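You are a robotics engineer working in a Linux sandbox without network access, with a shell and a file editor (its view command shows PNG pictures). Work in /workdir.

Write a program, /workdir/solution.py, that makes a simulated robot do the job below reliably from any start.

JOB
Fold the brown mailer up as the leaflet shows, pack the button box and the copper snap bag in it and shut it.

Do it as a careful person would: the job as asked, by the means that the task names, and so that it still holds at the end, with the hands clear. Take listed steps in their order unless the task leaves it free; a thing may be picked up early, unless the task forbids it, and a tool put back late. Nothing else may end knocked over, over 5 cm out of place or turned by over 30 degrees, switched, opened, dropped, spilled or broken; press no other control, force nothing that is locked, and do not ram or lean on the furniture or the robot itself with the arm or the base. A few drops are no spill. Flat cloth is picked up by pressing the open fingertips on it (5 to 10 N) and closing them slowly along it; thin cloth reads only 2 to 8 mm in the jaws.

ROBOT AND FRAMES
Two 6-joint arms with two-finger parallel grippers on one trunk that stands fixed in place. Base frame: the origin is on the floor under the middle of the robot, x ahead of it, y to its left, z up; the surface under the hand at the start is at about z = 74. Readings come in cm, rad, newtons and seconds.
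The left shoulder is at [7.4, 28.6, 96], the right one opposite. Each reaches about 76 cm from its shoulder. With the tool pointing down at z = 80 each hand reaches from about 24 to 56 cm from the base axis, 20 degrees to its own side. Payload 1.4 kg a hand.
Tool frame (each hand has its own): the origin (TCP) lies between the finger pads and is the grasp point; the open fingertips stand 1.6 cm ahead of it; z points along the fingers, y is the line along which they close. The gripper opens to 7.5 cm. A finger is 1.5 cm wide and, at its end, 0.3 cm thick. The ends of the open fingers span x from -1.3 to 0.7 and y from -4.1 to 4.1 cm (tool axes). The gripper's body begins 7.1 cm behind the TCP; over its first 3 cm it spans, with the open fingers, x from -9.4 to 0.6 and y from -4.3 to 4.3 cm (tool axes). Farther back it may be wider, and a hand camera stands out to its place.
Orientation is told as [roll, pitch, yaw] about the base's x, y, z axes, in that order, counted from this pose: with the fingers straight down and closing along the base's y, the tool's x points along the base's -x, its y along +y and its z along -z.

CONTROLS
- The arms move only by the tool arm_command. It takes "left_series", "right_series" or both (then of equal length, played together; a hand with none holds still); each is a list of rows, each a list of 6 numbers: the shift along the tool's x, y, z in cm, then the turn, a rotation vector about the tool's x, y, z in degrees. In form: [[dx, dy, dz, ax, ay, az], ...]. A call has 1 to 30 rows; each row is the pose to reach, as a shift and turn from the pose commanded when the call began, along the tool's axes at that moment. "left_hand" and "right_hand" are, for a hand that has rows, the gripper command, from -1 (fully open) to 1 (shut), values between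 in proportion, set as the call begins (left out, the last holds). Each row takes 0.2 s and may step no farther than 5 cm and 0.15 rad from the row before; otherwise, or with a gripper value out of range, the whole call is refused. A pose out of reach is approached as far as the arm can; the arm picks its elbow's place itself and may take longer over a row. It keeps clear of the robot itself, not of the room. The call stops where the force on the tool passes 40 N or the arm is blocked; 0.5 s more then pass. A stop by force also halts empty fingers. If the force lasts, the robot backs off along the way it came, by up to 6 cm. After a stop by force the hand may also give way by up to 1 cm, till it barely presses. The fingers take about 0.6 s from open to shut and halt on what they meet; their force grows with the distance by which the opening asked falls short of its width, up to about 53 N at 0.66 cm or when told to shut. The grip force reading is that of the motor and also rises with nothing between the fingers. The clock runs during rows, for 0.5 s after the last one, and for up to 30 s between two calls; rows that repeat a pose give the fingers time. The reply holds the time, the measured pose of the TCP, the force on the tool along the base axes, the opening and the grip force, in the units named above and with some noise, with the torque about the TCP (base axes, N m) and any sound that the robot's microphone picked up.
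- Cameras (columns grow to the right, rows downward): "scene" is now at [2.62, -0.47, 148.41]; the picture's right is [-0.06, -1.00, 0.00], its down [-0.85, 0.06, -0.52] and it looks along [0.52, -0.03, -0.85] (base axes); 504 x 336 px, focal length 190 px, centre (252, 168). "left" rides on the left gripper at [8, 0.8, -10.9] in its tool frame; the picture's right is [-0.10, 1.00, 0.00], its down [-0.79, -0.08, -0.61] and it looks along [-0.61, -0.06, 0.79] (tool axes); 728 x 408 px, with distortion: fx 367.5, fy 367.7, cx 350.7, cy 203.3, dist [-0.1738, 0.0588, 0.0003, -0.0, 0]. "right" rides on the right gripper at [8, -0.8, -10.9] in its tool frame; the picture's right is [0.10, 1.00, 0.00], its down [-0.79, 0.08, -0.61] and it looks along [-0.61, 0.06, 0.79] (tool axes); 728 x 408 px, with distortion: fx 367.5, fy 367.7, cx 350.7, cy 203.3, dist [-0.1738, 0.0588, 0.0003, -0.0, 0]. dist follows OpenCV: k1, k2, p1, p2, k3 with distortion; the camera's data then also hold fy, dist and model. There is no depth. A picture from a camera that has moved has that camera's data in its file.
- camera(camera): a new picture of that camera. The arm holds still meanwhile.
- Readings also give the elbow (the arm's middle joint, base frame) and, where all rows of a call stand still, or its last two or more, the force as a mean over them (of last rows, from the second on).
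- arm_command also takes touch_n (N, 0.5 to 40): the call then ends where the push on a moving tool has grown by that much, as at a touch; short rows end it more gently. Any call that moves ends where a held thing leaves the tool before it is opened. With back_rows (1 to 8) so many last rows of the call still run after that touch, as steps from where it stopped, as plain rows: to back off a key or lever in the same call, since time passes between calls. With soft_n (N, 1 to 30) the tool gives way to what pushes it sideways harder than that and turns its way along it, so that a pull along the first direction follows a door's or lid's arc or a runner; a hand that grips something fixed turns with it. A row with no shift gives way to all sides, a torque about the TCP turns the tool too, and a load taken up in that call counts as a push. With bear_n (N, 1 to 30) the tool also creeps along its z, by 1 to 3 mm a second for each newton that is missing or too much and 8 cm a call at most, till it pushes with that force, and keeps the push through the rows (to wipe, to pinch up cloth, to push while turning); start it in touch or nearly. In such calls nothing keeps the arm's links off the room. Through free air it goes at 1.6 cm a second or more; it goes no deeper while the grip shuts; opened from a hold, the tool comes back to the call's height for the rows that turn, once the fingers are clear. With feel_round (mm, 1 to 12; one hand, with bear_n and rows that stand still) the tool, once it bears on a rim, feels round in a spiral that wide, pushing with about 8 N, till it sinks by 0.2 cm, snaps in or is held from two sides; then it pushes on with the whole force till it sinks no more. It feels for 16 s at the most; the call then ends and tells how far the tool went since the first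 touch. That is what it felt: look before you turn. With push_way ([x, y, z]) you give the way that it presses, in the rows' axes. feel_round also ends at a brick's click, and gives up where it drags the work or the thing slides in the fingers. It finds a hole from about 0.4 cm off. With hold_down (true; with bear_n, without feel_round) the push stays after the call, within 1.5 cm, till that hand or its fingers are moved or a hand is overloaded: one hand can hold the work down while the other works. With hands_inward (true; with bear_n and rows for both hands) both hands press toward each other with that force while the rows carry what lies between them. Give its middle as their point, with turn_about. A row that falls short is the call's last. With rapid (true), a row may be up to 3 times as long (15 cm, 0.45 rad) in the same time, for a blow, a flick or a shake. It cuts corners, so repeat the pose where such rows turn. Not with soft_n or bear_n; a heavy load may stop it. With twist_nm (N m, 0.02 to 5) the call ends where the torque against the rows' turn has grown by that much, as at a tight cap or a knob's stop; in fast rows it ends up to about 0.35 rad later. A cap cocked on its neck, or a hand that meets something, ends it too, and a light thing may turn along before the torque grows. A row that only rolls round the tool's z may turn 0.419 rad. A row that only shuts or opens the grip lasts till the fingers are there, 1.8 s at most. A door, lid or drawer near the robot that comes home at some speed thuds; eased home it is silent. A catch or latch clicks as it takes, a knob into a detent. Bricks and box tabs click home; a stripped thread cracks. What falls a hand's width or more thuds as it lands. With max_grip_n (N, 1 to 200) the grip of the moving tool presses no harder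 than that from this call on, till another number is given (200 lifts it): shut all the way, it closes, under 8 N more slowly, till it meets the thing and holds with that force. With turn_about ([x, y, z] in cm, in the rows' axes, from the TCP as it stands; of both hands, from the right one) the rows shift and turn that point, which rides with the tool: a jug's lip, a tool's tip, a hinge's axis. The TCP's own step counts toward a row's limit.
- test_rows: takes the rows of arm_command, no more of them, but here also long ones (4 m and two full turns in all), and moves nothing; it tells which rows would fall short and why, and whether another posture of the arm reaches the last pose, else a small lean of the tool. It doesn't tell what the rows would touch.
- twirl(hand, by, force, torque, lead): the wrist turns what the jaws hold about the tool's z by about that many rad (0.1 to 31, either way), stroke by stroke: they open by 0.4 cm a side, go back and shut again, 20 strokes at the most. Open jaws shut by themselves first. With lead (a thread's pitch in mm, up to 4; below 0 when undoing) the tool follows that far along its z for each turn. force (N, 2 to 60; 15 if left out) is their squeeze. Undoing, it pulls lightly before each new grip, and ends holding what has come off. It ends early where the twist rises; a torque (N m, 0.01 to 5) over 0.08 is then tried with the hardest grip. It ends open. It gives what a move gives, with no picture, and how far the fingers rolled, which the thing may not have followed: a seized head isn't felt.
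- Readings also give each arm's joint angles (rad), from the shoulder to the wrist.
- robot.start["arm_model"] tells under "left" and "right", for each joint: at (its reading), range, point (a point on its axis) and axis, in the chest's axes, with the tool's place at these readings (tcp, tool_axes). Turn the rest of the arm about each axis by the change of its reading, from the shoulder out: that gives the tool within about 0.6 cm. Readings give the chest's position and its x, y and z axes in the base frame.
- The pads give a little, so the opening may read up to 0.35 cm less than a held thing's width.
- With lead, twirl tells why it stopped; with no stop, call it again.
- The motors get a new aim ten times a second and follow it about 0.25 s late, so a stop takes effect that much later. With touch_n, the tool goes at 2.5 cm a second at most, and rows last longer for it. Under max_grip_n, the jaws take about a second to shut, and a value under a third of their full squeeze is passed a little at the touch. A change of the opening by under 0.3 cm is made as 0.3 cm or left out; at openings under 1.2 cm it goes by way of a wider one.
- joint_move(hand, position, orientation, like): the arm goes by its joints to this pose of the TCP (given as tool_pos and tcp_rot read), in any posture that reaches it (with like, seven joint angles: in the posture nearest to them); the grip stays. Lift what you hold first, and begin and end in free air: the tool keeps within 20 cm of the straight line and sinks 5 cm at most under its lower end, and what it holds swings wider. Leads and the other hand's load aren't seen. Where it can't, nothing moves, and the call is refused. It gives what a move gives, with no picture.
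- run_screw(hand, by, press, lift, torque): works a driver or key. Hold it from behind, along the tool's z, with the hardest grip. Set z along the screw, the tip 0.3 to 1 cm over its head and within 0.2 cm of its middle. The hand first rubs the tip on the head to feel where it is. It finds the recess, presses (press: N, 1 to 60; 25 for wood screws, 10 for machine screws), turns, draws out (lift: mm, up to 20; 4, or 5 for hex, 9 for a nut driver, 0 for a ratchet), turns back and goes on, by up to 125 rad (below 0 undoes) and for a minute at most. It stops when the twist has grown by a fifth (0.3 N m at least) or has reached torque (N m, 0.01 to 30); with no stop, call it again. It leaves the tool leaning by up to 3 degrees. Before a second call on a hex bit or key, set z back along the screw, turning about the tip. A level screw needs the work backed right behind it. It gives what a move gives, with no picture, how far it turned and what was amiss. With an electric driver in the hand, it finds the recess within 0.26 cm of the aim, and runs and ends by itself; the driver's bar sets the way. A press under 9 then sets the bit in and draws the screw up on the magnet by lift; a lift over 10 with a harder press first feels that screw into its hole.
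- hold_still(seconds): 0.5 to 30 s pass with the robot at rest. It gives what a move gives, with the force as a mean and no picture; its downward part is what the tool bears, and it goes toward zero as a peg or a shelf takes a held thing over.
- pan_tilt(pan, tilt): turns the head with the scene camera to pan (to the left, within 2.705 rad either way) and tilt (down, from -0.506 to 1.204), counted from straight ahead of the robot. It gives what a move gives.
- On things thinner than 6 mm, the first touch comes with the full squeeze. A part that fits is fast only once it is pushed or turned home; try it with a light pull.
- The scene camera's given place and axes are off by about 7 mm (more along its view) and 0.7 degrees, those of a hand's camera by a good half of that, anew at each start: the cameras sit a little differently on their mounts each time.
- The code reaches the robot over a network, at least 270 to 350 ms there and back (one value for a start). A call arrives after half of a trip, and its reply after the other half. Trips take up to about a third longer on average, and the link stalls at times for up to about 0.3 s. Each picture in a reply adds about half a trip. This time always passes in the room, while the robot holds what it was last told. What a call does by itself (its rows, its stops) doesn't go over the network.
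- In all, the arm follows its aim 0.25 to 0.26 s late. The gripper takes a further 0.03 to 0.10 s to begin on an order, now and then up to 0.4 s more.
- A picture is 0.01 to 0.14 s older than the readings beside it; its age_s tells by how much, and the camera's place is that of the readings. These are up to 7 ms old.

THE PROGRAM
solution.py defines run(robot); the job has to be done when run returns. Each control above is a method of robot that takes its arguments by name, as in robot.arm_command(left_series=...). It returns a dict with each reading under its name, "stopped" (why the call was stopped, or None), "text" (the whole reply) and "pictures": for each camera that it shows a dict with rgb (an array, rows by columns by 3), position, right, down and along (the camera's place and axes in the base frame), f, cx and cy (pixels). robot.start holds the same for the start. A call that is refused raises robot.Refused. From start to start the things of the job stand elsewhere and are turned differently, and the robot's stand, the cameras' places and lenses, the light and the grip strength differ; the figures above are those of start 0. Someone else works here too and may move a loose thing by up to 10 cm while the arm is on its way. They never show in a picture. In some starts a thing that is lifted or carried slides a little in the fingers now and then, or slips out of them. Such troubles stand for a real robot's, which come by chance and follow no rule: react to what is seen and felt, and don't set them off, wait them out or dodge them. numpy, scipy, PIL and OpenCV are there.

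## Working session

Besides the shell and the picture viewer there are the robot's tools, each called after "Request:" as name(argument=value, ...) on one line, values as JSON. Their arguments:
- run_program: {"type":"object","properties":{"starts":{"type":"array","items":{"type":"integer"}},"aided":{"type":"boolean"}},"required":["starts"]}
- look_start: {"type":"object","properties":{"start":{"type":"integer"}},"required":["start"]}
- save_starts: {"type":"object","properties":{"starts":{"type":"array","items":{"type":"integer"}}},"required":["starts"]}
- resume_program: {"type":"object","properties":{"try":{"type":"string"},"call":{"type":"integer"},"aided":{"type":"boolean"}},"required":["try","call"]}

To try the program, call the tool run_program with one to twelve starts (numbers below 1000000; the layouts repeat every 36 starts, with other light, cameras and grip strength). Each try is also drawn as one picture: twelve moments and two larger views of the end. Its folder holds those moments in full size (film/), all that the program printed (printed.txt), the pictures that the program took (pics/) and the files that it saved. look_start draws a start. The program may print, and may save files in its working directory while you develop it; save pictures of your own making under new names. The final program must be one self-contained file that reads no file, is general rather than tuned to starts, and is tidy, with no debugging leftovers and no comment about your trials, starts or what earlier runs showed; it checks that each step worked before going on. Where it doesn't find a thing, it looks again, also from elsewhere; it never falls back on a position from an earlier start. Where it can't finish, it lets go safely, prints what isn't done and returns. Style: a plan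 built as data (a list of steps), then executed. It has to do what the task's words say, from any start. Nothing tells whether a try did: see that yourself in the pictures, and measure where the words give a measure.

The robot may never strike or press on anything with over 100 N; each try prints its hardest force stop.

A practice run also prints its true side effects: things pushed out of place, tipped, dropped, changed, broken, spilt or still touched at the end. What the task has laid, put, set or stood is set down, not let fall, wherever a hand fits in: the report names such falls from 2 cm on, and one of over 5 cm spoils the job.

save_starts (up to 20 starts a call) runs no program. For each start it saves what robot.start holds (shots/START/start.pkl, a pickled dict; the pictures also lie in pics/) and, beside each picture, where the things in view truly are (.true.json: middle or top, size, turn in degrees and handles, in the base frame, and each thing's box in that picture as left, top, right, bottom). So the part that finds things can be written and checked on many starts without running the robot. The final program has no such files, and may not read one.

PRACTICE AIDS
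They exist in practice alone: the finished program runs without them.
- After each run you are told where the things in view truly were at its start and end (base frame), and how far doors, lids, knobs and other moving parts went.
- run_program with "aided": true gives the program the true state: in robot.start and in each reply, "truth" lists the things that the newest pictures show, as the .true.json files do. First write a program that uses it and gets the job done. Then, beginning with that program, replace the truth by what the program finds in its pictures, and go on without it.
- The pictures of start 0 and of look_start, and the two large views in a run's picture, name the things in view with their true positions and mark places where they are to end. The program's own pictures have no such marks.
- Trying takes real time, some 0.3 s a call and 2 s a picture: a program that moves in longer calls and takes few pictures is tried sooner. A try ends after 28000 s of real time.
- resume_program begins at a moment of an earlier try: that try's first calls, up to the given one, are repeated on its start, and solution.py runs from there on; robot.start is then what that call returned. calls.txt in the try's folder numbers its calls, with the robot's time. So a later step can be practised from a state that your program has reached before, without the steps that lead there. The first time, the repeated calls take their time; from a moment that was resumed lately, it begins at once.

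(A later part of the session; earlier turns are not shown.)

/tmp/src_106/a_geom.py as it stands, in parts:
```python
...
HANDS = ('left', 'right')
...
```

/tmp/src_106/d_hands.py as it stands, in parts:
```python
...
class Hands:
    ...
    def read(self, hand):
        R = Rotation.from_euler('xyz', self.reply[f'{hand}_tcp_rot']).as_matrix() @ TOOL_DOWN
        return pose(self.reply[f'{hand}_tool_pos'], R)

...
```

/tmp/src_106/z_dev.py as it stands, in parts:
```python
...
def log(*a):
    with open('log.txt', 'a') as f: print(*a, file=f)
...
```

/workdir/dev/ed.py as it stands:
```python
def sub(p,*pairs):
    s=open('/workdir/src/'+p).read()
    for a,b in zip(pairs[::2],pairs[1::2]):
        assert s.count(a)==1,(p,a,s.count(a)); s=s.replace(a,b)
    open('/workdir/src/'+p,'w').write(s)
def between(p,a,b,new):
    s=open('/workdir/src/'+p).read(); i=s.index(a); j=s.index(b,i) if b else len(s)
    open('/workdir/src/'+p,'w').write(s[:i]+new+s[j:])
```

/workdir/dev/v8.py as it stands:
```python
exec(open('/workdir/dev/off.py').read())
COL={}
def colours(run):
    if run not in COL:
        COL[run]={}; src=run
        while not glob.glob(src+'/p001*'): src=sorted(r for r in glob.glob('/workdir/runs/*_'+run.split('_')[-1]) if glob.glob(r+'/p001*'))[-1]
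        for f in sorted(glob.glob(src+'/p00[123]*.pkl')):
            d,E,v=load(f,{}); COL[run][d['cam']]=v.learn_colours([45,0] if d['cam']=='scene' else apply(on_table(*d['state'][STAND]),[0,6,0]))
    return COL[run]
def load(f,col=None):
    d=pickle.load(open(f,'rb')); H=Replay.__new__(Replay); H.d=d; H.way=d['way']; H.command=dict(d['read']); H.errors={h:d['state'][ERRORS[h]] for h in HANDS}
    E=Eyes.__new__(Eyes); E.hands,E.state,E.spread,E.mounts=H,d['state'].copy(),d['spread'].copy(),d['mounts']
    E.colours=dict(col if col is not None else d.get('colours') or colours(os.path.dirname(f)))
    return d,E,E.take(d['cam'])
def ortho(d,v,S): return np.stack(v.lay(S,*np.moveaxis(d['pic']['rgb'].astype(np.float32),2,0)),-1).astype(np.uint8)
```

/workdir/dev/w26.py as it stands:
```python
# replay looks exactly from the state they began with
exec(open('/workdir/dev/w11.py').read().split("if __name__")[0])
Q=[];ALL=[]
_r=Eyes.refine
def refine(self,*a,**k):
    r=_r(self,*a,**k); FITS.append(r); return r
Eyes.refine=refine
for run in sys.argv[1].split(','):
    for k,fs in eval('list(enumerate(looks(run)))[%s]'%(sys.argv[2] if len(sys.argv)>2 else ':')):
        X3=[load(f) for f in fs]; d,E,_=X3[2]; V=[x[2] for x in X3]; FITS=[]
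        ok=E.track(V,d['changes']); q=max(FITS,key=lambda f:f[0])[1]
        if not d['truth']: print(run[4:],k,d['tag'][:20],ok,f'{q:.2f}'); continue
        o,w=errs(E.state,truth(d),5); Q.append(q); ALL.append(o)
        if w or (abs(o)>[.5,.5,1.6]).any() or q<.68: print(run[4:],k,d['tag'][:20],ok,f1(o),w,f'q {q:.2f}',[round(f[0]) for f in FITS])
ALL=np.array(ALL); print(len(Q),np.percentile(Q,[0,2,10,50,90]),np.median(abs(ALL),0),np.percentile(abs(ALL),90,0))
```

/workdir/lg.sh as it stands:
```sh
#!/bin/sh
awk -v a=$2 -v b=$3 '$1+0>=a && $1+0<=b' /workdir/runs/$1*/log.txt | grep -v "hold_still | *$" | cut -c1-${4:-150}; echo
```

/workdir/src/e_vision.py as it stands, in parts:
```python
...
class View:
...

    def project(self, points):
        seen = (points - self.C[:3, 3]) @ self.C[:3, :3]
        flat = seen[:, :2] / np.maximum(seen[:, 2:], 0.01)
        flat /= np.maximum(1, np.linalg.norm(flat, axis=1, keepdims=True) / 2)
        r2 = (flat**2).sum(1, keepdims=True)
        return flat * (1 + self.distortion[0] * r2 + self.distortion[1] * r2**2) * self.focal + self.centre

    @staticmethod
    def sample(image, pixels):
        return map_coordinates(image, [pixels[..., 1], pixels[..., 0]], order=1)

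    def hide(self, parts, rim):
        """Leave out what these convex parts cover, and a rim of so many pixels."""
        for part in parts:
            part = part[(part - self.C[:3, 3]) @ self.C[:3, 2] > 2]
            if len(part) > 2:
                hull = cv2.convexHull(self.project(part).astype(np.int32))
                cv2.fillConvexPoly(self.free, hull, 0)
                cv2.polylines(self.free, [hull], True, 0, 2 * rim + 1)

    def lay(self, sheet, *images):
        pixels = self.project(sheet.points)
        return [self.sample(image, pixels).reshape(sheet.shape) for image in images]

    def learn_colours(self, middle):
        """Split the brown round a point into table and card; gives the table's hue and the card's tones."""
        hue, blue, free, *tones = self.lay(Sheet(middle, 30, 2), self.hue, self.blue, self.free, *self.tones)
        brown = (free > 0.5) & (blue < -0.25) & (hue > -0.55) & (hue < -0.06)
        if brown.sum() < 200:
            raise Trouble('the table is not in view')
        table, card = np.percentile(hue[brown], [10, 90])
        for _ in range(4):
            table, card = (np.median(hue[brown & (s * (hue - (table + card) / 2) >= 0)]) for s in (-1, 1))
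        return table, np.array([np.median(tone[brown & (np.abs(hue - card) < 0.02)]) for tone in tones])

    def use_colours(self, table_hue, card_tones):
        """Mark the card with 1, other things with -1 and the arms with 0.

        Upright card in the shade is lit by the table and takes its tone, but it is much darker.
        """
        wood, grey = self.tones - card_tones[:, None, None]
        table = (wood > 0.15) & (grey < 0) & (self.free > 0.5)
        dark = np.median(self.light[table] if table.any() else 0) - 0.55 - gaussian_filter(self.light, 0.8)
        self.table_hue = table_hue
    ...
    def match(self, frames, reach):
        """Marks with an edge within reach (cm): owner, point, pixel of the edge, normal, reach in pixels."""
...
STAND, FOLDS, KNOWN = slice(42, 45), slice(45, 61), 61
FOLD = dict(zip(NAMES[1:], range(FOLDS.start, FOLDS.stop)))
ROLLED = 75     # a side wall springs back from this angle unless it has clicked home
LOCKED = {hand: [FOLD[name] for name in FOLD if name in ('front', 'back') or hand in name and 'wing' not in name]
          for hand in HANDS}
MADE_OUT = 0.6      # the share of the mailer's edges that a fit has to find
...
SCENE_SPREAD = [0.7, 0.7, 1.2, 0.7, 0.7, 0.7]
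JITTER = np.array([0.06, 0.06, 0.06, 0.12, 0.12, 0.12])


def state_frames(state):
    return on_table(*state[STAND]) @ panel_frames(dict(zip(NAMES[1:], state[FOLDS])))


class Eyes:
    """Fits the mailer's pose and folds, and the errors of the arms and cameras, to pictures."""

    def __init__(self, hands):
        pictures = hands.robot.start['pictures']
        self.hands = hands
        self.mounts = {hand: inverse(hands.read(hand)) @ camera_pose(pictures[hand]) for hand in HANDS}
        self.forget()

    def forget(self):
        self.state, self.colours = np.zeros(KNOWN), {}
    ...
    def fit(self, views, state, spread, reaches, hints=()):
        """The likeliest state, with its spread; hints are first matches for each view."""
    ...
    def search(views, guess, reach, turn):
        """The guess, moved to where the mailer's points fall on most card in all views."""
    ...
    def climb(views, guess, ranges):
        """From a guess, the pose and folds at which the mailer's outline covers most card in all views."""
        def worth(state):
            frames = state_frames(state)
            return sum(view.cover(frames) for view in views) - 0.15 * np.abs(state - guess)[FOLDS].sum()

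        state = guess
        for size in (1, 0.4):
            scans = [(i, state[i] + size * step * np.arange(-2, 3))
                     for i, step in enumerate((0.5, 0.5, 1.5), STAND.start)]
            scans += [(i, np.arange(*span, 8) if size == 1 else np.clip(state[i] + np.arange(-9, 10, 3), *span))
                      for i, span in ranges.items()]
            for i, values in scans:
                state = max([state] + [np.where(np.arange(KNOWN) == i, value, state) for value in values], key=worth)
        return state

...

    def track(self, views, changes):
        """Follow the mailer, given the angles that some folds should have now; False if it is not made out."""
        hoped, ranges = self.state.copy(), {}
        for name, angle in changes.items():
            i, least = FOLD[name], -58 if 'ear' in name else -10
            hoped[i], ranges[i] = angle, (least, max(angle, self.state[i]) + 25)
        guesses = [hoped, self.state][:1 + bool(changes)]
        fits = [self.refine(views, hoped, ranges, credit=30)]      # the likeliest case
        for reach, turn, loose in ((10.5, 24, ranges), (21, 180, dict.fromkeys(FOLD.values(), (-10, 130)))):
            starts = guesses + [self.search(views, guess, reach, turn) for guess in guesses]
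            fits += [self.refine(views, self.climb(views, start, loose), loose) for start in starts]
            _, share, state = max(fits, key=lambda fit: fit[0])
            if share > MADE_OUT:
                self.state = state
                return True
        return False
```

View /workdir/runs/107_start225/film.png

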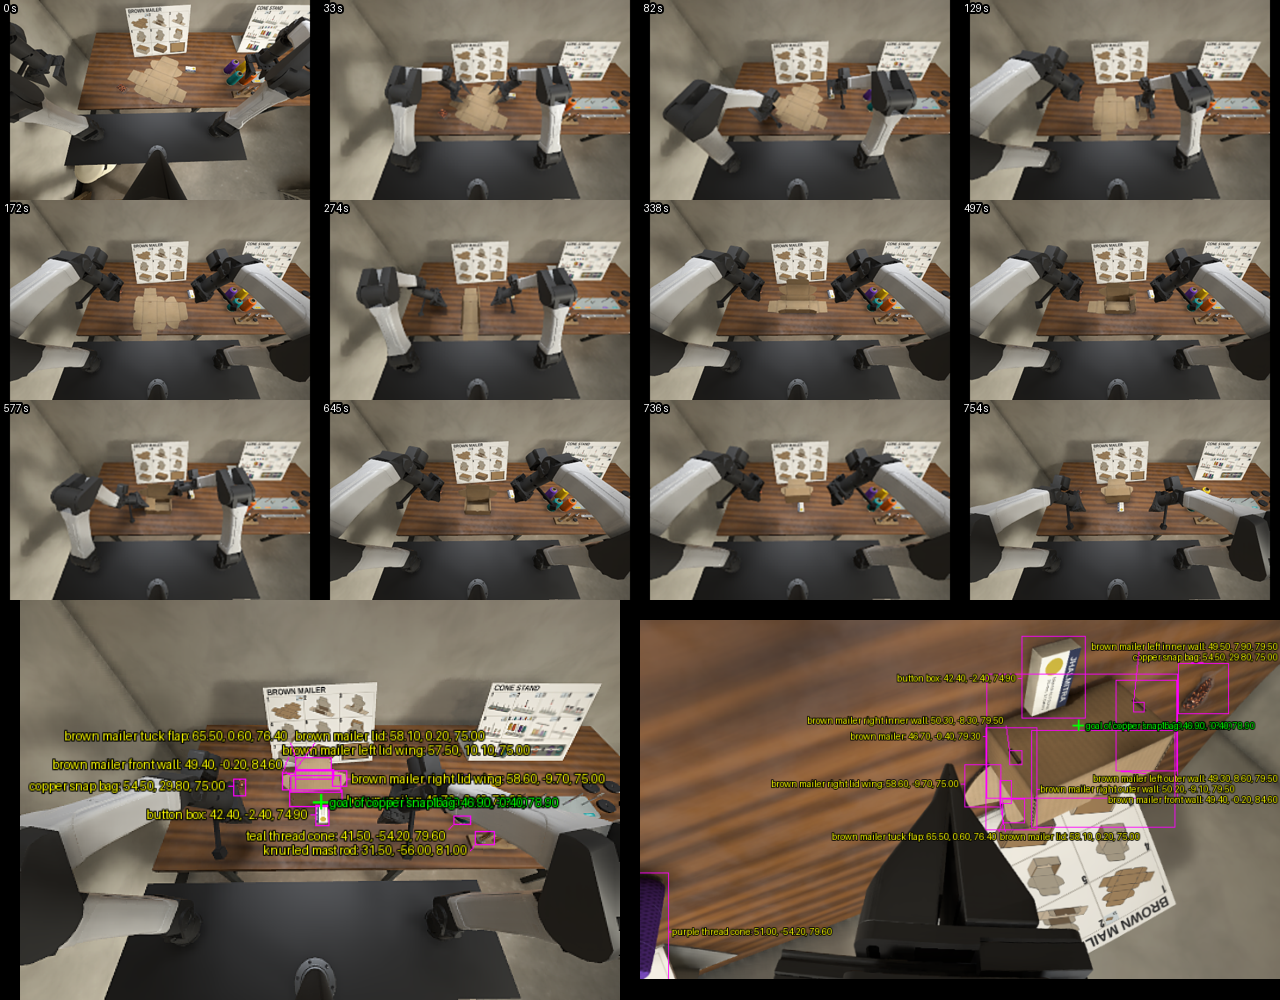

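```bash
cd /workdir; ./lg.sh 107_start225 273 314 190; grep seek runs/107_start225/log.txt
```

```text
274 655 r14 26.2,10.0,11.4 e0.1,-0.2,0.1 g7.5 F10 |  
276 660 r16 26.0,8.3,6.4 e-0.1,-0.1,0.0 g7.5 F7 |  
278 663 r7 25.9,12.0,0.4 e-0.0,-0.2,-0.1 g7.5 F7 | box=50.6,-17.3,74.9,6.0 
279 670 r6 25.9,12.4,0.5 e0.0,0.2,-0.0 g0.0 F3 |  
280 671 r1 26.0,12.4,0.4 e0.1,-0.0,-0.1 g0.0 F2 |  
281 673 r3 26.0,12.4,0.4 e0.0,-0.0,-0.1 g2.0 F2 |  
282 675 r7 25.9,8.9,9.4 e-0.1,-0.2,-0.1 g2.0 F2 |  
283 678 l11 -18.5,-10.8,26.2 e-0.1,-0.3,-0.0 g0.0 F1 r11 18.7,-10.2,26.4 e0.0,-0.0,0.3 g2.0 F6 |  
284 680 l2 -18.5,-10.8,26.2 e-0.1,-0.3,-0.0 g0.0 F1 r2 18.7,-10.2,26.5 e0.0,-0.1,0.4 g0.0 F2 |  
289 689 r14 26.0,10.0,11.4 e-0.0,-0.1,0.0 g7.5 F11 |  
291 696 l24 -38.1,-14.9,21.5 e0.0,-0.3,0.0 g0.0 F3 r24 38.3,-14.2,21.6 e0.1,-0.2,0.1 g7.5 F3 |  
293 700 r14 18.4,4.3,16.8 e-0.2,-0.1,0.0 g7.5 F9 |  
295 707 r23 17.5,5.0,6.3 e-0.0,-0.2,-0.1 g7.5 F3 | Rwi=-1 M=41.8,-0.1,-89.0 
297 710 r7 17.2,8.9,0.5 e0.0,-0.1,0.0 g7.5 F5 | Rwi=-2 M=42.6,-0.1,-88.0 
298 714 r6 17.2,9.2,0.5 e-0.1,0.2,0.0 g4.5 F3 | li=2 tu=15 M=46.2,-0.1,-86.0 box=50.7,-17.2,74.9,5.0 
299 716 r3 17.2,8.7,4.2 e-0.0,-0.3,-0.3 g4.5 F6 | box=50.1,-17.4,78.5,5.0 
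300 719 r14 18.1,-1.5,4.8 e0.2,-0.4,-0.2 g4.5 F3 | box=39.9,-18.0,79.1,1.0 
301 722 r9 2.4,-1.3,9.0 e0.1,-0.2,-0.5 g4.5 F5 | box=39.9,-2.2,83.3,1.0 
302 725 r10 2.4,0.6,1.1 e0.1,-0.3,-0.2 g4.5 F5 | ba=90 li=3 M=46.3,-0.0,-86.0 box=41.9,-2.3,75.4,0.0 
303 726 r1 2.2,0.7,0.9 e-0.1,-0.2,-0.1 g4.5 F6 | li=4 M=46.4,-0.0,-86.0 box=42.0,-2.1,75.2,1.0 
304 728 r3 2.2,0.7,0.9 e-0.1,-0.2,-0.1 g5.7 F1 | M=46.5,-0.0,-86.0 box=42.0,-2.1,74.9,1.0 
305 731 r10 2.2,-2.6,10.9 e-0.0,-0.0,-0.1 g5.7 F5 | li=2 M=46.3,-0.0,-86.0 
306 736 l21 -18.5,-10.6,26.1 e-0.0,-0.1,-0.1 g0.0 F4 r21 18.6,-10.4,26.3 e-0.1,-0.2,0.2 g5.7 F2 |  
307 737 l2 -18.5,-10.6,26.1 e0.0,-0.1,-0.1 g0.0 F3 r2 18.6,-10.4,26.4 e-0.1,-0.2,0.3 g0.0 F2 |  
311 752 l12 -18.4,-9.7,14.4 e-0.0,0.1,0.4 g0.0 F3 r12 18.4,-9.3,14.5 e-0.1,0.2,0.5 g0.0 F3 |  

   seek button box scene 0.86 54.0,-24.0 80 off 1.7,1.9 -3
   seek copper snap bag scene 0.82 38.0,24.5 -129 off 0.7,0.9 2
   seek button box right 0.80 52.2,-25.7 84 off -0.2,-0.2 -0
   seek button box right 0.83 52.0,-25.7 83 off -0.4,-0.2 -1
   seek copper snap bag left 0.79 36.5,23.7 -129 off 0.0,-0.1 1
   seek copper snap bag left 0.73 36.5,23.5 -131 off 0.0,-0.3 -1
   seek button box right 0.80 53.8,-26.0 2 off -0.1,-0.2 -3
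   seek button box right 0.82 53.7,-26.0 4 off -0.3,-0.2 -1
   seek button box right 0.44 49.2,-27.0 -86 off -1.4,-9.7 -92
   seek button box scene 0.76 50.5,-17.5 -8 off -0.1,-0.2 -14
   seek button box right 0.86 50.7,-17.3 4 off 0.1,-0.1 -2
   seek button box right 0.81 50.5,-17.3 4 off -0.1,-0.1 -2
```

```bash
cd /workdir; ./lg.sh 107_start219 156 202 200; ./lg.sh 107_start219 270 292 200
```

```text
157 366 r9 8.8,-5.9,9.2 e-0.2,-0.7,-0.2 g3.6 F3 |  
158 368 r5 3.9,-5.9,4.4 e-0.1,-0.7,-0.1 g3.6 F4 |  
159 370 r3 3.7,-5.7,4.4 e-0.3,-0.5,-0.1 g0.2 F2 | fr=91 ba=81 M=43.1,0.8,-89.0 
160 371 r2 3.7,-5.6,4.4 e-0.3,-0.4,-0.1 g0.2 F13 |  
161 375 l17 -13.8,-9.0,6.7 e0.2,0.0,-0.3 g0.0 F4 |  
162 377 l5 -11.5,-7.7,2.1 e-0.0,0.1,-0.3 g0.0 F5 | Lfrea=-4 
163 380 l10 -5.6,-2.8,2.0 e0.2,-0.1,-0.4 g0.0 F4 | Lfrea=146 
165 388 l8 -14.8,-1.8,4.8 e0.2,0.2,-0.2 g0.0 F3 | Lfrea=85 
166 390 l7 -13.9,9.4,6.7 e0.2,0.2,-0.3 g0.0 F5 |  
167 392 l5 -11.4,8.0,1.9 e0.2,-0.1,-0.5 g0.0 F7 | Lbaea=-10 
168 395 l10 -8.3,6.0,2.9 e-2.5,2.9,0.5 g0.0 F13 | fr=92 ba=97 Lto=1 Lbaea=21 Lwi=4 Rou=1 M=43.4,0.0,-92.0 
169 401 hold_still | Lbaea=20 Lwi=3 M=43.4,-0.1,-92.0 
170 404 l8 -14.9,2.4,4.8 e0.1,0.4,-0.2 g0.0 F4 | ba=87 Lbaea=6 Lwi=0 M=42.7,0.4,-88.0 
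171 405 r3 3.9,-5.9,4.5 e-0.1,-0.7,-0.0 g0.2 F2 | ba=86 M=42.8,0.8,-88.0 
172 406 r2 3.8,-5.8,4.5 e-0.2,-0.6,0.0 g2.9 F2 | fr=89 
173 408 r4 10.3,-5.6,10.8 e-0.1,-0.5,-0.1 g2.9 F3 |  
174 412 l15 -17.9,-11.6,26.1 e-0.0,0.2,-0.0 g0.0 F4 r15 19.2,-12.3,26.2 e-0.1,-0.1,0.1 g2.9 F2 |  
175 414 l2 -17.9,-11.7,26.1 e-0.0,0.2,-0.1 g0.0 F3 r2 19.2,-12.3,26.2 e-0.0,-0.1,0.1 g0.0 F2 |  
180 423 r9 8.8,-5.8,9.2 e-0.2,-0.6,-0.2 g3.6 F3 |  
181 424 r5 3.8,-5.8,4.4 e-0.2,-0.6,-0.1 g3.6 F4 |  
182 426 r3 3.7,-5.7,4.5 e-0.3,-0.5,-0.0 g0.2 F4 | fr=92 ba=84 M=42.3,0.8,-88.0 
183 428 r2 3.6,-5.6,4.4 e-0.4,-0.4,-0.1 g0.2 F14 | fr=91 
184 432 l17 -14.2,-8.1,6.6 e0.2,0.2,-0.4 g0.0 F2 |  
185 434 l5 -11.4,-7.3,2.3 e0.3,0.2,-0.1 g0.0 F2 |  
186 437 l10 -5.7,-2.8,2.0 e0.1,-0.1,-0.4 g0.0 F3 | Lfrea=146 
188 445 l8 -14.8,-1.9,4.8 e0.2,0.1,-0.2 g0.0 F4 | Lfrea=86 Rou=0 
189 447 l6 -14.2,8.7,6.8 e0.2,0.2,-0.2 g0.0 F5 |  
190 449 l5 -11.5,7.6,1.9 e0.2,-0.1,-0.5 g0.0 F5 |  
191 452 l10 -7.6,5.0,2.2 e-1.8,2.1,-0.2 g0.0 F10 | fr=92 ba=62 Lbaea=123 M=42.5,0.4,-90.0 
193 460 l8 -14.8,2.3,4.7 e0.2,0.3,-0.3 g0.0 F3 | ba=75 Lbaea=72 
194 462 r3 3.9,-5.6,4.5 e-0.1,-0.4,-0.0 g0.2 F3 | M=42.5,0.5,-89.0 
195 463 r2 3.8,-5.7,4.5 e-0.2,-0.5,0.0 g2.9 F3 | fr=89 
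196 465 r4 10.2,-5.6,10.8 e-0.2,-0.4,-0.1 g2.9 F3 |  
197 469 l16 -18.0,-10.6,26.1 e-0.0,0.4,-0.0 g0.0 F2 r16 19.1,-11.6,26.2 e-0.0,-0.0,0.0 g2.9 F2 |  
198 470 l2 -18.0,-10.6,26.1 e0.0,0.4,-0.0 g0.0 F3 r2 19.1,-11.7,26.2 e0.0,-0.1,0.0 g0.0 F2 |  

271 635 r13 15.8,5.7,13.3 e0.1,0.1,-0.1 g3.6 F1 |  
272 637 r6 6.3,5.0,9.8 e-0.0,-0.1,-0.2 g3.6 F6 |  
273 638 r3 6.3,5.0,9.8 e-0.0,-0.1,-0.2 g0.2 F3 | ba=89 Rto=80 M=42.5,1.0,-89.0 
274 640 r2 6.3,5.1,9.7 e-0.0,-0.0,-0.3 g0.2 F9 | Rwi=0 
275 643 l11 -25.0,-1.3,6.6 e0.0,-0.3,-0.4 g0.0 F3 | M=42.4,1.0,-89.0 
276 644 r3 7.5,5.1,10.3 e0.2,-0.1,0.1 g0.2 F5 | M=42.7,0.7,-89.0 
277 647 l9 -20.3,-1.3,0.6 e0.0,-0.3,-0.2 g0.0 F4 |  
278 648 r2 6.8,5.4,9.7 e0.5,0.2,-0.3 g0.2 F10 | li=2 Lou=5 Lto=3 Lin=2 M=42.6,0.5,-90.0 
279 654 l21 -5.9,-2.2,5.0 e-0.5,-1.2,-1.7 g0.0 F3 | fr=90 Lou=8 Lto=38 Lfrea=87 
280 657 hold_still | ba=88 
281 660 l11 -21.0,-1.2,11.7 e0.0,-0.2,-0.3 g0.0 F4 | li=1 Lin=0 M=42.6,0.6,-89.0 
282 662 r2 6.2,5.3,9.9 e-0.1,0.1,-0.1 g0.2 F3 | ba=89 M=42.7,1.1,-89.0 
283 663 r2 6.3,5.3,10.0 e-0.0,0.2,0.0 g3.0 F2 |  
284 665 r4 14.8,5.1,13.0 e0.1,-0.0,-0.1 g3.0 F7 | Lfrea=86 
285 669 l17 -17.6,-10.9,26.1 e0.2,-0.1,-0.1 g0.0 F2 r17 19.4,-11.1,26.3 e0.0,0.1,0.2 g3.0 F6 |  
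286 671 l2 -17.6,-10.9,26.1 e0.2,-0.1,-0.1 g0.0 F2 r2 19.4,-11.2,26.3 e-0.0,0.0,0.1 g0.0 F3 |  
291 680 r13 15.8,5.6,13.1 e0.1,0.2,-0.3 g3.6 F8 |  
292 682 r6 6.3,5.1,10.1 e-0.0,-0.1,0.1 g3.6 F3 |  
```

```bash
cd /workdir; cat dev/w9.py; OMP_NUM_THREADS=1 python3 dev/w26.py 107_start219 8:13; cat dev/w11.py | head -30
```

```text
# w9.py run:k ... : replay a look from the state it began with; overlay
exec(open('/workdir/dev/w11.py').read().split("if __name__")[0])
ims=[]
for a in sys.argv[1:]:
    run,k=a.split(':'); run=os.path.basename(glob.glob('/workdir/runs/'+run)[0]); fs=looks(run)[int(k)]; X3=[load(f) for f in fs]; d,E,_=X3[2]; V=[x[2] for x in X3]
    t=time.time(); q=E.track(V,d['changes']); print(a,d['tag'],q,f'{time.time()-t:.1f}s',f1(E.state[STAND]),E.state[FOLDS].round())
    if d['truth']: s=truth(d); print('  ',errs(E.state,s,4),'true',E.refine(V,s.copy(),{})[:2],'est',E.refine(V,E.state.copy(),{})[:2])
    ims+=[crop(x[0],x[2],state_frames(E.state),.3) for x in X3]
sheet(ims,3)
start219 9 fold the left ears i True 0.1,-0.0,-0.6 {'Lbaea': 79} q 0.79 [1151, 1204, 1201, 1204, 1201]
start219 12 fold the right wall  True 0.1,-0.1,-0.2 {'li': -7} q 0.79 [1143, 1130, 986, 1053, 992]
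5 [0.79 0.79 0.79 0.84 0.86] [0.07 0.06 0.64] [0.11 0.08 0.91]
# all recorded looks, each from the true state of the look before
exec(open('/workdir/dev/looks.py').read())
class Dummy: items=make_items()
CH={s.what:s.changes for st in make_plan(Dummy()) for s in st}
f1=lambda v:','.join(f'{x:.1f}' for x in v)
def errs(est,s,lim):
    off=inverse(on_table(*s[STAND]))@on_table(*est[STAND]); e=dict(zip(NAMES[1:],(est-s)[FOLDS]))
    for h in HANDS: e[h+' inner']+=e.pop(h+' top')
    return np.r_[off[:2,3],yaw_of(off)],{SHORT[k]:round(v) for k,v in e.items() if abs(v)>lim*(2 if 'ear' in k or 'inner' in k else 1)}
def cases(runs):
    for run in runs:
        prev=None
        for k,fs in enumerate(looks(run)):
            X3=[load(f) for f in fs]; d,E,_=X3[2]; s=truth(d); t=d['truth']['brown mailer']
            if prev is not None:
                E.state[FOLDS]=prev[FOLDS]
                if not d['tag'].startswith(('turn','lay')): E.state[STAND]=prev[STAND]
                elif np.linalg.norm((E.state-s)[STAND][:2])>6: prev=s; continue
            prev=s
            if t['centre'][2]<74.5: yield run,k,d,E,X3,s
RUNS='089_start0,089_start22,089_start24,089_start3,089_start9,089_start12,094_start36,094_start39,094_start48,094_start60,094_start41'
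if __name__=='__main__':
  ALL=[]; Q=[]
  for run,k,d,E,X3,s in cases((sys.argv[1] if len(sys.argv)>1 else RUNS).split(',')):
    t=time.time(); V=[x[2] for x in X3]
    try: q=E.track(V,CH.get(d['tag'],d['changes']))
    except Trouble as e: q=-1
    o,w=errs(E.state,s,5); ALL.append(o); bad=w or (abs(o)>[.5,.5,1.6]).any()
    if not bad: Q.append(q)
    if bad or q<.6: print(run[4:],k,d['tag'][:24],f1(o),w,f'q {q:.2f}',f'{time.time()-t:.1f}s')
```

```bash
cd /workdir; OMP_NUM_THREADS=1 python3 dev/w9.py 107_start219:9; cat dev/looks.py | head -40; cat dev/w24.py
```

```text
107_start219:9 fold the left ears in True 1.8s 42.8,0.7,-89.0 [ 90.  84.  -1.  24.   0.   0.   1.  85.  86.   3.   2.  -0.  -1. -12. -13.   3.]
   (array([ 0.11, -0.01, -0.64]), {'Lbaea': 79}) true (np.float64(1367.6511888219527), np.float64(0.8580121703853956)) est (np.float64(1275.3671518475737), np.float64(0.8194444444444444))
exec(open('/workdir/dev/v8.py').read())
TN = {'front': 'front wall', 'back': 'back wall', 'lid': 'lid', 'tuck': 'tuck flap'}
for _h in HANDS:
    for _k, _v in {'outer': 'outer wall', 'top': 'wall top', 'inner': 'inner wall', 'back ear': 'back ear', 'front ear': 'front ear', 'wing': 'lid wing'}.items(): TN[f'{_h} {_k}'] = f'{_h} {_v}'
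SHORT = {k: ''.join(w[0].upper() if w in HANDS else w[:2] for w in k.split()) for k in TN}
def looks(run):
    fs=sorted(glob.glob(f'/workdir/runs/{run}/p*.pkl')); out=[]
    for i,f in enumerate(fs[:-2]):
        if f.endswith('scene.pkl') and fs[i+1].endswith('left.pkl') and fs[i+2].endswith('right.pkl'):
            if pickle.load(open(f,'rb')).get('changes') is not None: out.append(fs[i:i+3])
    return out
def truth(d):
    T=d['truth']; t=T['brown mailer']; M=d['G']@on_table(*t['centre'][:2],t['yaw']); s=d['state'].copy()
    s[STAND]=*M[:2,3],yaw_of(M); s[FOLDS]=[T.get('brown mailer '+TN[k],{'now':0})['now'] for k in NAMES[1:]]; return s
def crop(d,v,fr,reach=None):
    c=v.project(fr[0,:3,3][None]+[[0,0,5]])[0]
    if v.camera=='scene':
        im=overlay(v,d['pic']['rgb'],fr,reach,3); c=c*3; return im[int(c[1])-150:int(c[1])+130,int(c[0])-210:int(c[0])+210]
    im=overlay(v,d['pic']['rgb'],fr,reach); return im[128:408,170:590]
exec(open('/workdir/dev/w11.py').read().split("if __name__")[0])
ims=[]
for a in sys.argv[1:]:
    run,k=a.split(':'); run=os.path.basename(glob.glob('/workdir/runs/'+run)[0]); fs=looks(run)[int(k)]; X3=[load(f) for f in fs]; d,E,_=X3[2]; s=truth(d); fr=state_frames(s)
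    for dd,_,v in X3:
        dd['pic']=dict(dd['pic'],rgb=np.uint8(np.dstack([127+127*v.card]*3))); ims.append(crop(dd,v,fr))
sheet(ims,3,k=.8)
```

View /workdir/v/a.png

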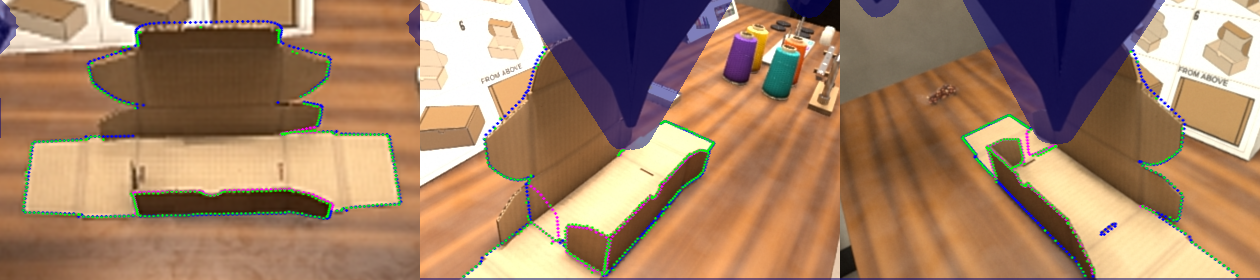

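```bash
cd /workdir; OMP_NUM_THREADS=1 python3 dev/w24.py 107_start219:9; cat dev/y5.py; cat dev/y6.py | head -12
```

```text
# all fits of every look, with their errors
exec(open('/workdir/dev/w11.py').read().split("if __name__")[0])
_r=Eyes.refine
def refine(self,*a):
    r=_r(self,*a); FITS.append(r); return r
Eyes.refine=refine
OUT=[]
for run in sys.argv[2:]:
    run=os.path.basename(run)
    for k,fs in enumerate(looks(run)):
        X3=[load(f) for f in fs]; d,E,_=X3[2]; V=[x[2] for x in X3]; FITS=[]
        if not d['truth']: continue
        E.track(V,d['changes']); OUT.append((run,k,d['tag'],d['changes'],FITS,truth(d)))
    pickle.dump(OUT,open(sys.argv[1],'wb'))
exec(open('/workdir/dev/w11.py').read().split("if __name__")[0])
OUT=sum([pickle.load(open(f,'rb')) for f in sys.argv[1:]],[]); print(len(OUT))
def bad(s,t,ch):
    d=np.abs(s-t); idx=[FOLD[k] for k in (ch or {}) if not(k=='tuck' and ch[k]==89) and 'top' not in k and 'inner' not in k]
    return max([d[i] for i in idx]+[d[STAND][0]*8,d[STAND][1]*8,abs(wrap(d[STAND][2]))*2.5])
A=[];B=[]
for run,k,tag,ch,F,t in OUT:
    if 'start163' in run and k>9: continue
    e=[bad(f[2],t,ch) for f in F]; best=int(np.argmax([f[0] for f in F]))
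    line=f"{run[:3]}_{run[9:]}:{k} {tag[:18]} "+' '.join(f'{f[0]:.0f}/{f[1]:.2f}/{x:.0f}' for f,x in zip(F[:5],e))
    wrong=[f[0] for f,x in zip(F[1:],e[1:]) if x>7]
    if e[0]<=6 and wrong: A.append((max(wrong)-F[0][0],line))
```

View /workdir/v/a.png

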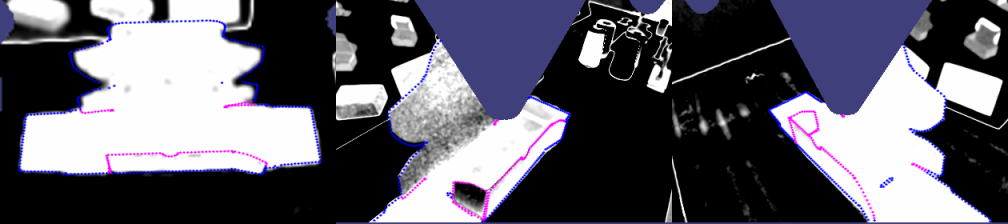

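```bash
cd /workdir; python3 - <<'E'
exec(open('dev/ed.py').read())
between('e_vision.py','    def refine(self','    def track','''    @staticmethod
    def scan(views, state, ranges):
        """The state with each of these folds at the angle at which most edges are found."""
        def worth(state):
            frames = state_frames(state)
            return sum(len(view.match(frames, 0.5)[0]) - 0.7 * view.expected for view in views)

        for i, span in ranges.items():
            state = max([state] + [altered(state, i, value) for value in np.arange(*span, 10)], key=worth)
        return state

    def refine(self, views, state, loose, credit=0):
        """Fit pose and folds to the edges; gives the fit's worth, its share of edges found, and the state."""
        doubts, state = np.where(np.isin(range(KNOWN), list(loose)), 5, 2.), state.copy()
        for hand in HANDS:
            doubts[FOLD[f'{hand} top']] = 0.01
            if state[FOLD[f'{hand} outer']] > ROLLED:
                state[LOCKED[hand]], doubts[LOCKED[hand]] = 89.5, 0.01
        spread = block_diag(self.spread[:STAND.start, :STAND.start], np.diag(doubts[STAND.start:]**2))
        cameras = [view.C for view in views]
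        fitted = self.fit(views, state, spread, (1, 0.6, 0.35, 0.25))[0]
        cover = sum(view.cover(state_frames(fitted)) for view in views)
        found, expected = np.sum([(view.found, view.expected) for view in views], axis=0)
        for view, C in zip(views, cameras):
            view.C = C
        state[STAND.start:], share = fitted[STAND.start:], found / max(expected, 1)
        return Fit(credit + share * (cover + found - 0.7 * expected), share, state)

''')
sub('e_vision.py',"state = max([state] + [np.where(np.arange(KNOWN) == i, value, state) for value in values], key=worth)",
"state = max([state] + [altered(state, i, value) for value in values], key=worth)",
"""

class Eyes:""","""

def altered(state, i, value):
    return np.where(np.arange(KNOWN) == i, value, state)


class Eyes:""",
"JITTER = np.array([0.06, 0.06, 0.06, 0.12, 0.12, 0.12])\n","JITTER = np.array([0.06, 0.06, 0.06, 0.12, 0.12, 0.12])\n\nFit = namedtuple('Fit', 'worth share state')\n",
"""            _, share, state = max(fits, key=lambda fit: fit[0])
            if share > MADE_OUT:
                self.state = state
                return True
""","""            fits.append(self.refine(views, self.scan(views, best().state, ranges), loose))
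            if best().share > MADE_OUT:
                self.state = best().state
                return True
""",
"      # the likeliest case\n","      # the likeliest case\n        best = lambda: max(fits, key=lambda fit: fit.worth)\n")
E
./mk.sh "USE_TRUTH = 'x'"; OMP_NUM_THREADS=1 python3 dev/w9.py 107_start219:9 107_start219:7 107_start219:13; ls runs | awk -F_ '{print $1}' | sort | uniq -c | tail -12 | tr '\n' ' '; ls /tmp/fits*
```

```text
107_start219:9 fold the left ears in True 2.5s 42.7,0.7,-89.0 [ 90.  85.  -0.  24.   0.   0.   1.   8.  86.   4.   2.  -0.  -1. -13. -13.   2.]
   (array([ 0.13, -0.07, -0.62]), {'Lwi': 4}) true (np.float64(1367.6511888219527), np.float64(0.8580121703853956)) est (np.float64(1371.8432513389043), np.float64(0.8591836734693877))
107_start219:7 turn the box to face the robot True 1.0s 41.0,-0.9,-67.4 [ 89.  84.  -0.  27.   0.   0.   0. -11. -14.   3.   1.  -0.  -0. -11. -13.   1.]
   (array([ 0.04,  0.  , -0.06]), {'tu': 6}) true (np.float64(1454.6646204863252), np.float64(0.8877551020408163)) est (np.float64(1462.8870291470919), np.float64(0.8891235480464625))
107_start219:13 roll the right wall in True 2.8s 42.5,0.9,-89.5 [89. 89. -4. 24.  1.  0.  1. 73. 86.  3. 90. 90. 90. 89. 89.  2.]
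   (array([ 0.08, -0.2 , -0.08]), {'li': -4, 'tu': 5}) true (np.float64(1065.7060672470177), np.float64(0.8647242455775234)) est (np.float64(1057.689592352667), np.float64(0.8596673596673596))
      1 096       6 097       6 098       6 099      12 100      12 101      12 102       1 103      12 104       1 105       1 106      12 107 /tmp/fitsA.pkl
/tmp/fitsB.pkl
/tmp/fitsC.pkl
```

```bash
cd /workdir; sed -i 's/def refine(self,\*a):/def refine(self,*a,**k):/; s/r=_r(self,\*a); FITS.append(r)/r=_r(self,*a,**k); FITS.append(tuple(r))/; s/if not d\[.truth.\]: continue/if not d["truth"] or not d["changes"]: continue/' dev/y5.py; head -3 dev/v8.py; (OMP_NUM_THREADS=1 python3 dev/y5.py /tmp/fitsD.pkl runs/107_* runs/102_* > /tmp/D.log 2>&1 &) ; (OMP_NUM_THREADS=1 python3 dev/y5.py /tmp/fitsE.pkl runs/104_* runs/100_* > /tmp/E.log 2>&1 &); sleep 3
python3 - <<'E'
import glob,re
rows=[]
for f in sorted(glob.glob('/workdir/runs/*/steps.txt')):
    if f[14:17]<'094': continue
    ears={}
    for l in open(f):
        m=re.search(r'fold (left|right) ears in: (-?\d+) (-?\d+)',l)
        if m: ears[m[1]]=(int(m[2]),int(m[3])); n=ears.get(m[1]+'n',0); ears[m[1]+'n']=n+1
        m=re.search(r'fold (left|right) wall up: (-?\d+) (-?\d+)',l)
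        if m and m[1] in ears: rows.append((min(ears[m[1]]),ears[m[1]],m[1],int(m[2]),int(m[3]),f[14:26],ears[m[1]+'n']))
rows.sort()
print(len(rows))
for r in rows[:32]: print(r[1:],end=' ')
print(); print([r[1:] for r in rows if r[3]<35])
import numpy as np
print(np.percentile([r[1][0] for r in rows],[5,25,50,75,95]),np.percentile([r[1][1] for r in rows],[5,25,50,75,95]), np.bincount([r[-1] for r in rows]))
E
```

```text
exec(open('/workdir/dev/off.py').read())
COL={}
def colours(run):
136
((-45, 78), 'left', 48, 56, '102_start163', 2) ((-45, 79), 'right', 47, 52, '102_start163', 1) ((86, 72), 'left', 8, 38, '107_start219', 2) ((86, 72), 'left', 9, 38, '107_start219', 2) ((86, 72), 'left', 9, 39, '107_start219', 2) ((86, 72), 'left', 9, 39, '107_start219', 2) ((86, 72), 'left', 9, 39, '107_start219', 2) ((86, 72), 'left', 9, 39, '107_start219', 2) ((87, 73), 'right', 45, 54, '097_start39/', 2) ((85, 74), 'left', 46, 51, '098_start48/', 1) ((75, 78), 'right', 48, 49, '107_start219', 1) ((84, 76), 'left', 47, 54, '107_start225', 1) ((85, 76), 'left', 46, 51, '104_start184', 1) ((85, 76), 'left', 47, 48, '104_start199', 1) ((85, 76), 'left', 47, 49, '100_start97/', 1) ((85, 76), 'left', 48, 54, '107_start223', 1) ((82, 77), 'left', 48, 50, '104_start198', 1) ((85, 77), 'left', 47, 51, '104_start191', 1) ((85, 77), 'left', 47, 52, '099_start58/', 1) ((84, 78), 'left', 48, 53, '098_start36/', 1) ((84, 78), 'left', 48, 56, '104_start213', 1) ((84, 78), 'right', 48, 55, '107_start216', 1) ((85, 78), 'left', 48, 45, '107_start218', 2) ((85, 78), 'left', 48, 50, '094_start48/', 1) ((85, 78), 'left', 48, 52, '104_start200', 1) ((85, 78), 'left', 48, 53, '100_start107', 1) ((85, 78), 'right', 47, 49, '100_start83/', 1) ((85, 78), 'right', 47, 50, '100_start97/', 1) ((83, 79), 'left',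 48, 56, '102_start164', 1) ((84, 79), 'left', 48, 54, '094_start36/', 1) ((84, 79), 'left', 48, 54, '100_start79/', 1) ((84, 79), 'right', 46, 52, '107_start222', 1) 
[((86, 72), 'left', 8, 38, '107_start219', 2), ((86, 72), 'left', 9, 38, '107_start219', 2), ((86, 72), 'left', 9, 39, '107_start219', 2), ((86, 72), 'left', 9, 39, '107_start219', 2), ((86, 72), 'left', 9, 39, '107_start219', 2), ((86, 72), 'left', 9, 39, '107_start219', 2), ((84, 80), 'right', 0, 0, '102_start159', 1)]
[84. 84. 85. 85. 86.] [73.75 79.   81.   83.   87.  ] [  0 126   9   0   0   1]
```

```bash
cd /workdir; python3 - <<'E'
import glob,re,numpy as np
n=0
for f in sorted(glob.glob('/workdir/runs/*/log.txt')):
    if f[14:17]<'089': continue
    last={};n+=1;step=''
    L=open(f).read().split('\n')
    for i,l in enumerate(L):
        tips=[(h,np.array([float(a),float(b),float(c)]),float(g)) for h,a,b,c,g in re.findall(r'([lr])\d+ (-?[\d.]+),(-?[\d.]+),(-?[\d.]+) e\S+ g(-?[\d.]+)',l)]
        for k,x,y in re.findall(r'\b(M|box|bag)=(-?[\d.]+),(-?[\d.]+)',l):
            p=np.array([float(x),float(y)])
            if k in last and np.linalg.norm(p-last[k])>2.5:
                nxt=next((s for s in L[i:] if s.startswith('>')),'')
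                free= all(g>7 for h,t,g in tips) if k!='M' else not any(w in nxt for w in('lay blank','turn box'))or all(t[2]>3.9 and (g>1 or t[2]>6) for h,t,g in tips)
                if free and tips: print(f[14:26],l.split('|')[0][:48],k,last[k],p,nxt[1:32])
            last[k]=p
print(n)
E
```

```text
089_start12/ 112 274 r22 1.9,-6.8,8.0 e-2.1,-1.4,-1.6 g3.1 F5 M [37.4  4.6] [35.   1.5]  [123] turn box to face robot: 
089_start12/ 113 275 r4 3.0,-6.8,5.7 e-1.0,-1.4,2.1 g3.1 F12  M [35.   1.5] [33.9 -0.8]  [123] turn box to face robot: 
089_start12/ 119 291 l10 -17.0,-13.8,26.2 e-0.0,-0.3,0.0 g0.0 M [53.8 -4.9] [ 43.9 -20.4]  [123] turn box to face robot: 
089_start3/l 111 262 l2 -3.8,-4.6,4.0 e0.2,0.7,0.4 g3.0 F2  M [49.9  2.9] [53.4  3.5]  [117] turn box to face robot: 
089_start3/l 113 266 l10 -20.7,-8.4,26.9 e0.2,-1.3,0.7 g0.2 F M [54.1  4. ] [44.4 19.2]  [117] turn box to face robot: 
089_start3/l 118 272 l7 -3.9,-4.5,8.6 e0.1,0.8,-1.0 g3.0 F7  M [44.4 19.2] [36.9 12.7]  [129] turn box to face robot: 
094_start39/ 337 742 l15 4.7,-4.4,7.5 e0.7,0.8,-2.1 g3.0 F3  M [43.7  0.6] [48.3 -0.2]  [348] turn box to face robot: 
094_start39/ 349 764 l17 6.3,0.0,12.8 e2.3,5.2,3.2 g3.0 F8  M [43.6 -0.9] [42.6 -6.5]  [361] turn box to face robot: 
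094_start48/ 381 859 r10 1.6,-2.7,8.6 e-0.4,1.2,2.4 g3.9 F19  M [42.3  0.6] [39.8  0.8]  [388] shut lid: 2 172 off -6.9
094_start48/ 383 870 r4 2.7,-4.1,11.8 e0.7,-0.2,-0.3 g3.9 F1  M [39.8  0.9] [35.9 -1.3]  [388] shut lid: 2 172 off -6.9
094_start48/ 384 872 l7 -17.6,-12.0,26.4 e0.0,-0.1,0.3 g0.0 F M [35.9 -1.3] [ 28.  -13.5]  [388] shut lid: 2 172 off -6.9
094_start48/ 389 879 r13 0.2,-2.7,10.5 e0.2,0.3,-1.1 g0.9 F3  M [ 28.  -13.5] [ 33.1 -17.5]  [397] press lid home: 5 172 of
094_start48/ 393 892 l13 -34.5,5.1,26.5 e0.0,-0.1,0.4 g0.0 F1 M [ 32.3 -16.6] [ 28.1 -12.5]  [397] press lid home: 5 172 of
094_start52/ 28 48 l18 24.4,18.3,6.7 e-1.1,-0.3,0.4 g7.5 F2  bag [28.2 17.2] [22.4 10.9]  [32] move copper snap bag o:  
098_start48/ 30 58 l7 33.5,6.1,0.2 e-0.0,0.3,-0.1 g7.5 F3  bag [32.6 32. ] [39.7 36.8]  [35] move copper snap bag o:  
098_start52/ 33 61 l7 21.6,19.5,0.5 e0.2,0.4,-0.0 g7.5 F2  bag [28.3 17.2] [34.6 14.9]  [39] move copper snap bag o:  
100_start81/ 278 657 r16 26.4,6.7,6.3 e-0.1,-0.1,-0.1 g7.5 F6 box [ 53.6 -25.9] [ 55.9 -30.7]  [302] pack button box:  off -0
100_start97/ 284 655 r14 37.0,-5.0,6.6 e0.0,0.1,0.2 g7.5 F4  box [ 41.3 -37.9] [ 48.5 -35. ]  [307] pack button box:  off -0
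102_start165 338 779 l4 -18.6,-2.0,4.5 e-0.6,-0.9,-0.5 g1.5 F M [41.5  2.3] [41.5  9.6]  [349] pack copper snap bag:  o
102_start165 339 781 l8 -4.1,-1.9,8.7 e-0.6,-0.8,-0.8 g1.5 F6 M [41.5  9.6] [41.6 -5. ]  [349] pack copper snap bag:  o
104_start200 278 653 r12 20.3,9.6,15.7 e-0.1,-0.0,-0.1 g7.5 F box [ 58.  -16.9] [ 53.8 -20.6]  [296] pack button box:  off -0
104_start208 107 266 r9 -2.1,-10.8,2.2 e0.2,-0.9,1.6 g0.0 F13 M [40.2 -7.6] [40.6 -5.1] 
104_start208 108 268 r9 -2.6,-4.4,2.3 e-0.3,-2.5,-1.5 g0.0 F1 M [40.6 -5.1] [41.  -0.8] 
107_start218 286 685 r14 37.4,-7.9,6.1 e-0.3,-0.0,-0.2 g7.5 F box [ 39.6 -38. ] [ 45.2 -32.6]  [306] pack button box:  off -0
107_start220 292 686 r15 38.6,1.1,6.5 e0.1,-0.4,0.1 g7.5 F3  box [ 48.3 -35.8] [ 55.7 -41.5]  [316] pack button box:  off -0
107_start225 278 663 r7 25.9,12.0,0.4 e-0.0,-0.2,-0.1 g7.5 F7 box [ 54.  -25.8] [ 50.6 -17.3]  [288] pack button box:  off 0.
107_start225 298 714 r6 17.2,9.2,0.5 e-0.1,0.2,0.0 g4.5 F3  M [42.6 -0.1] [46.2 -0.1] 
99
```

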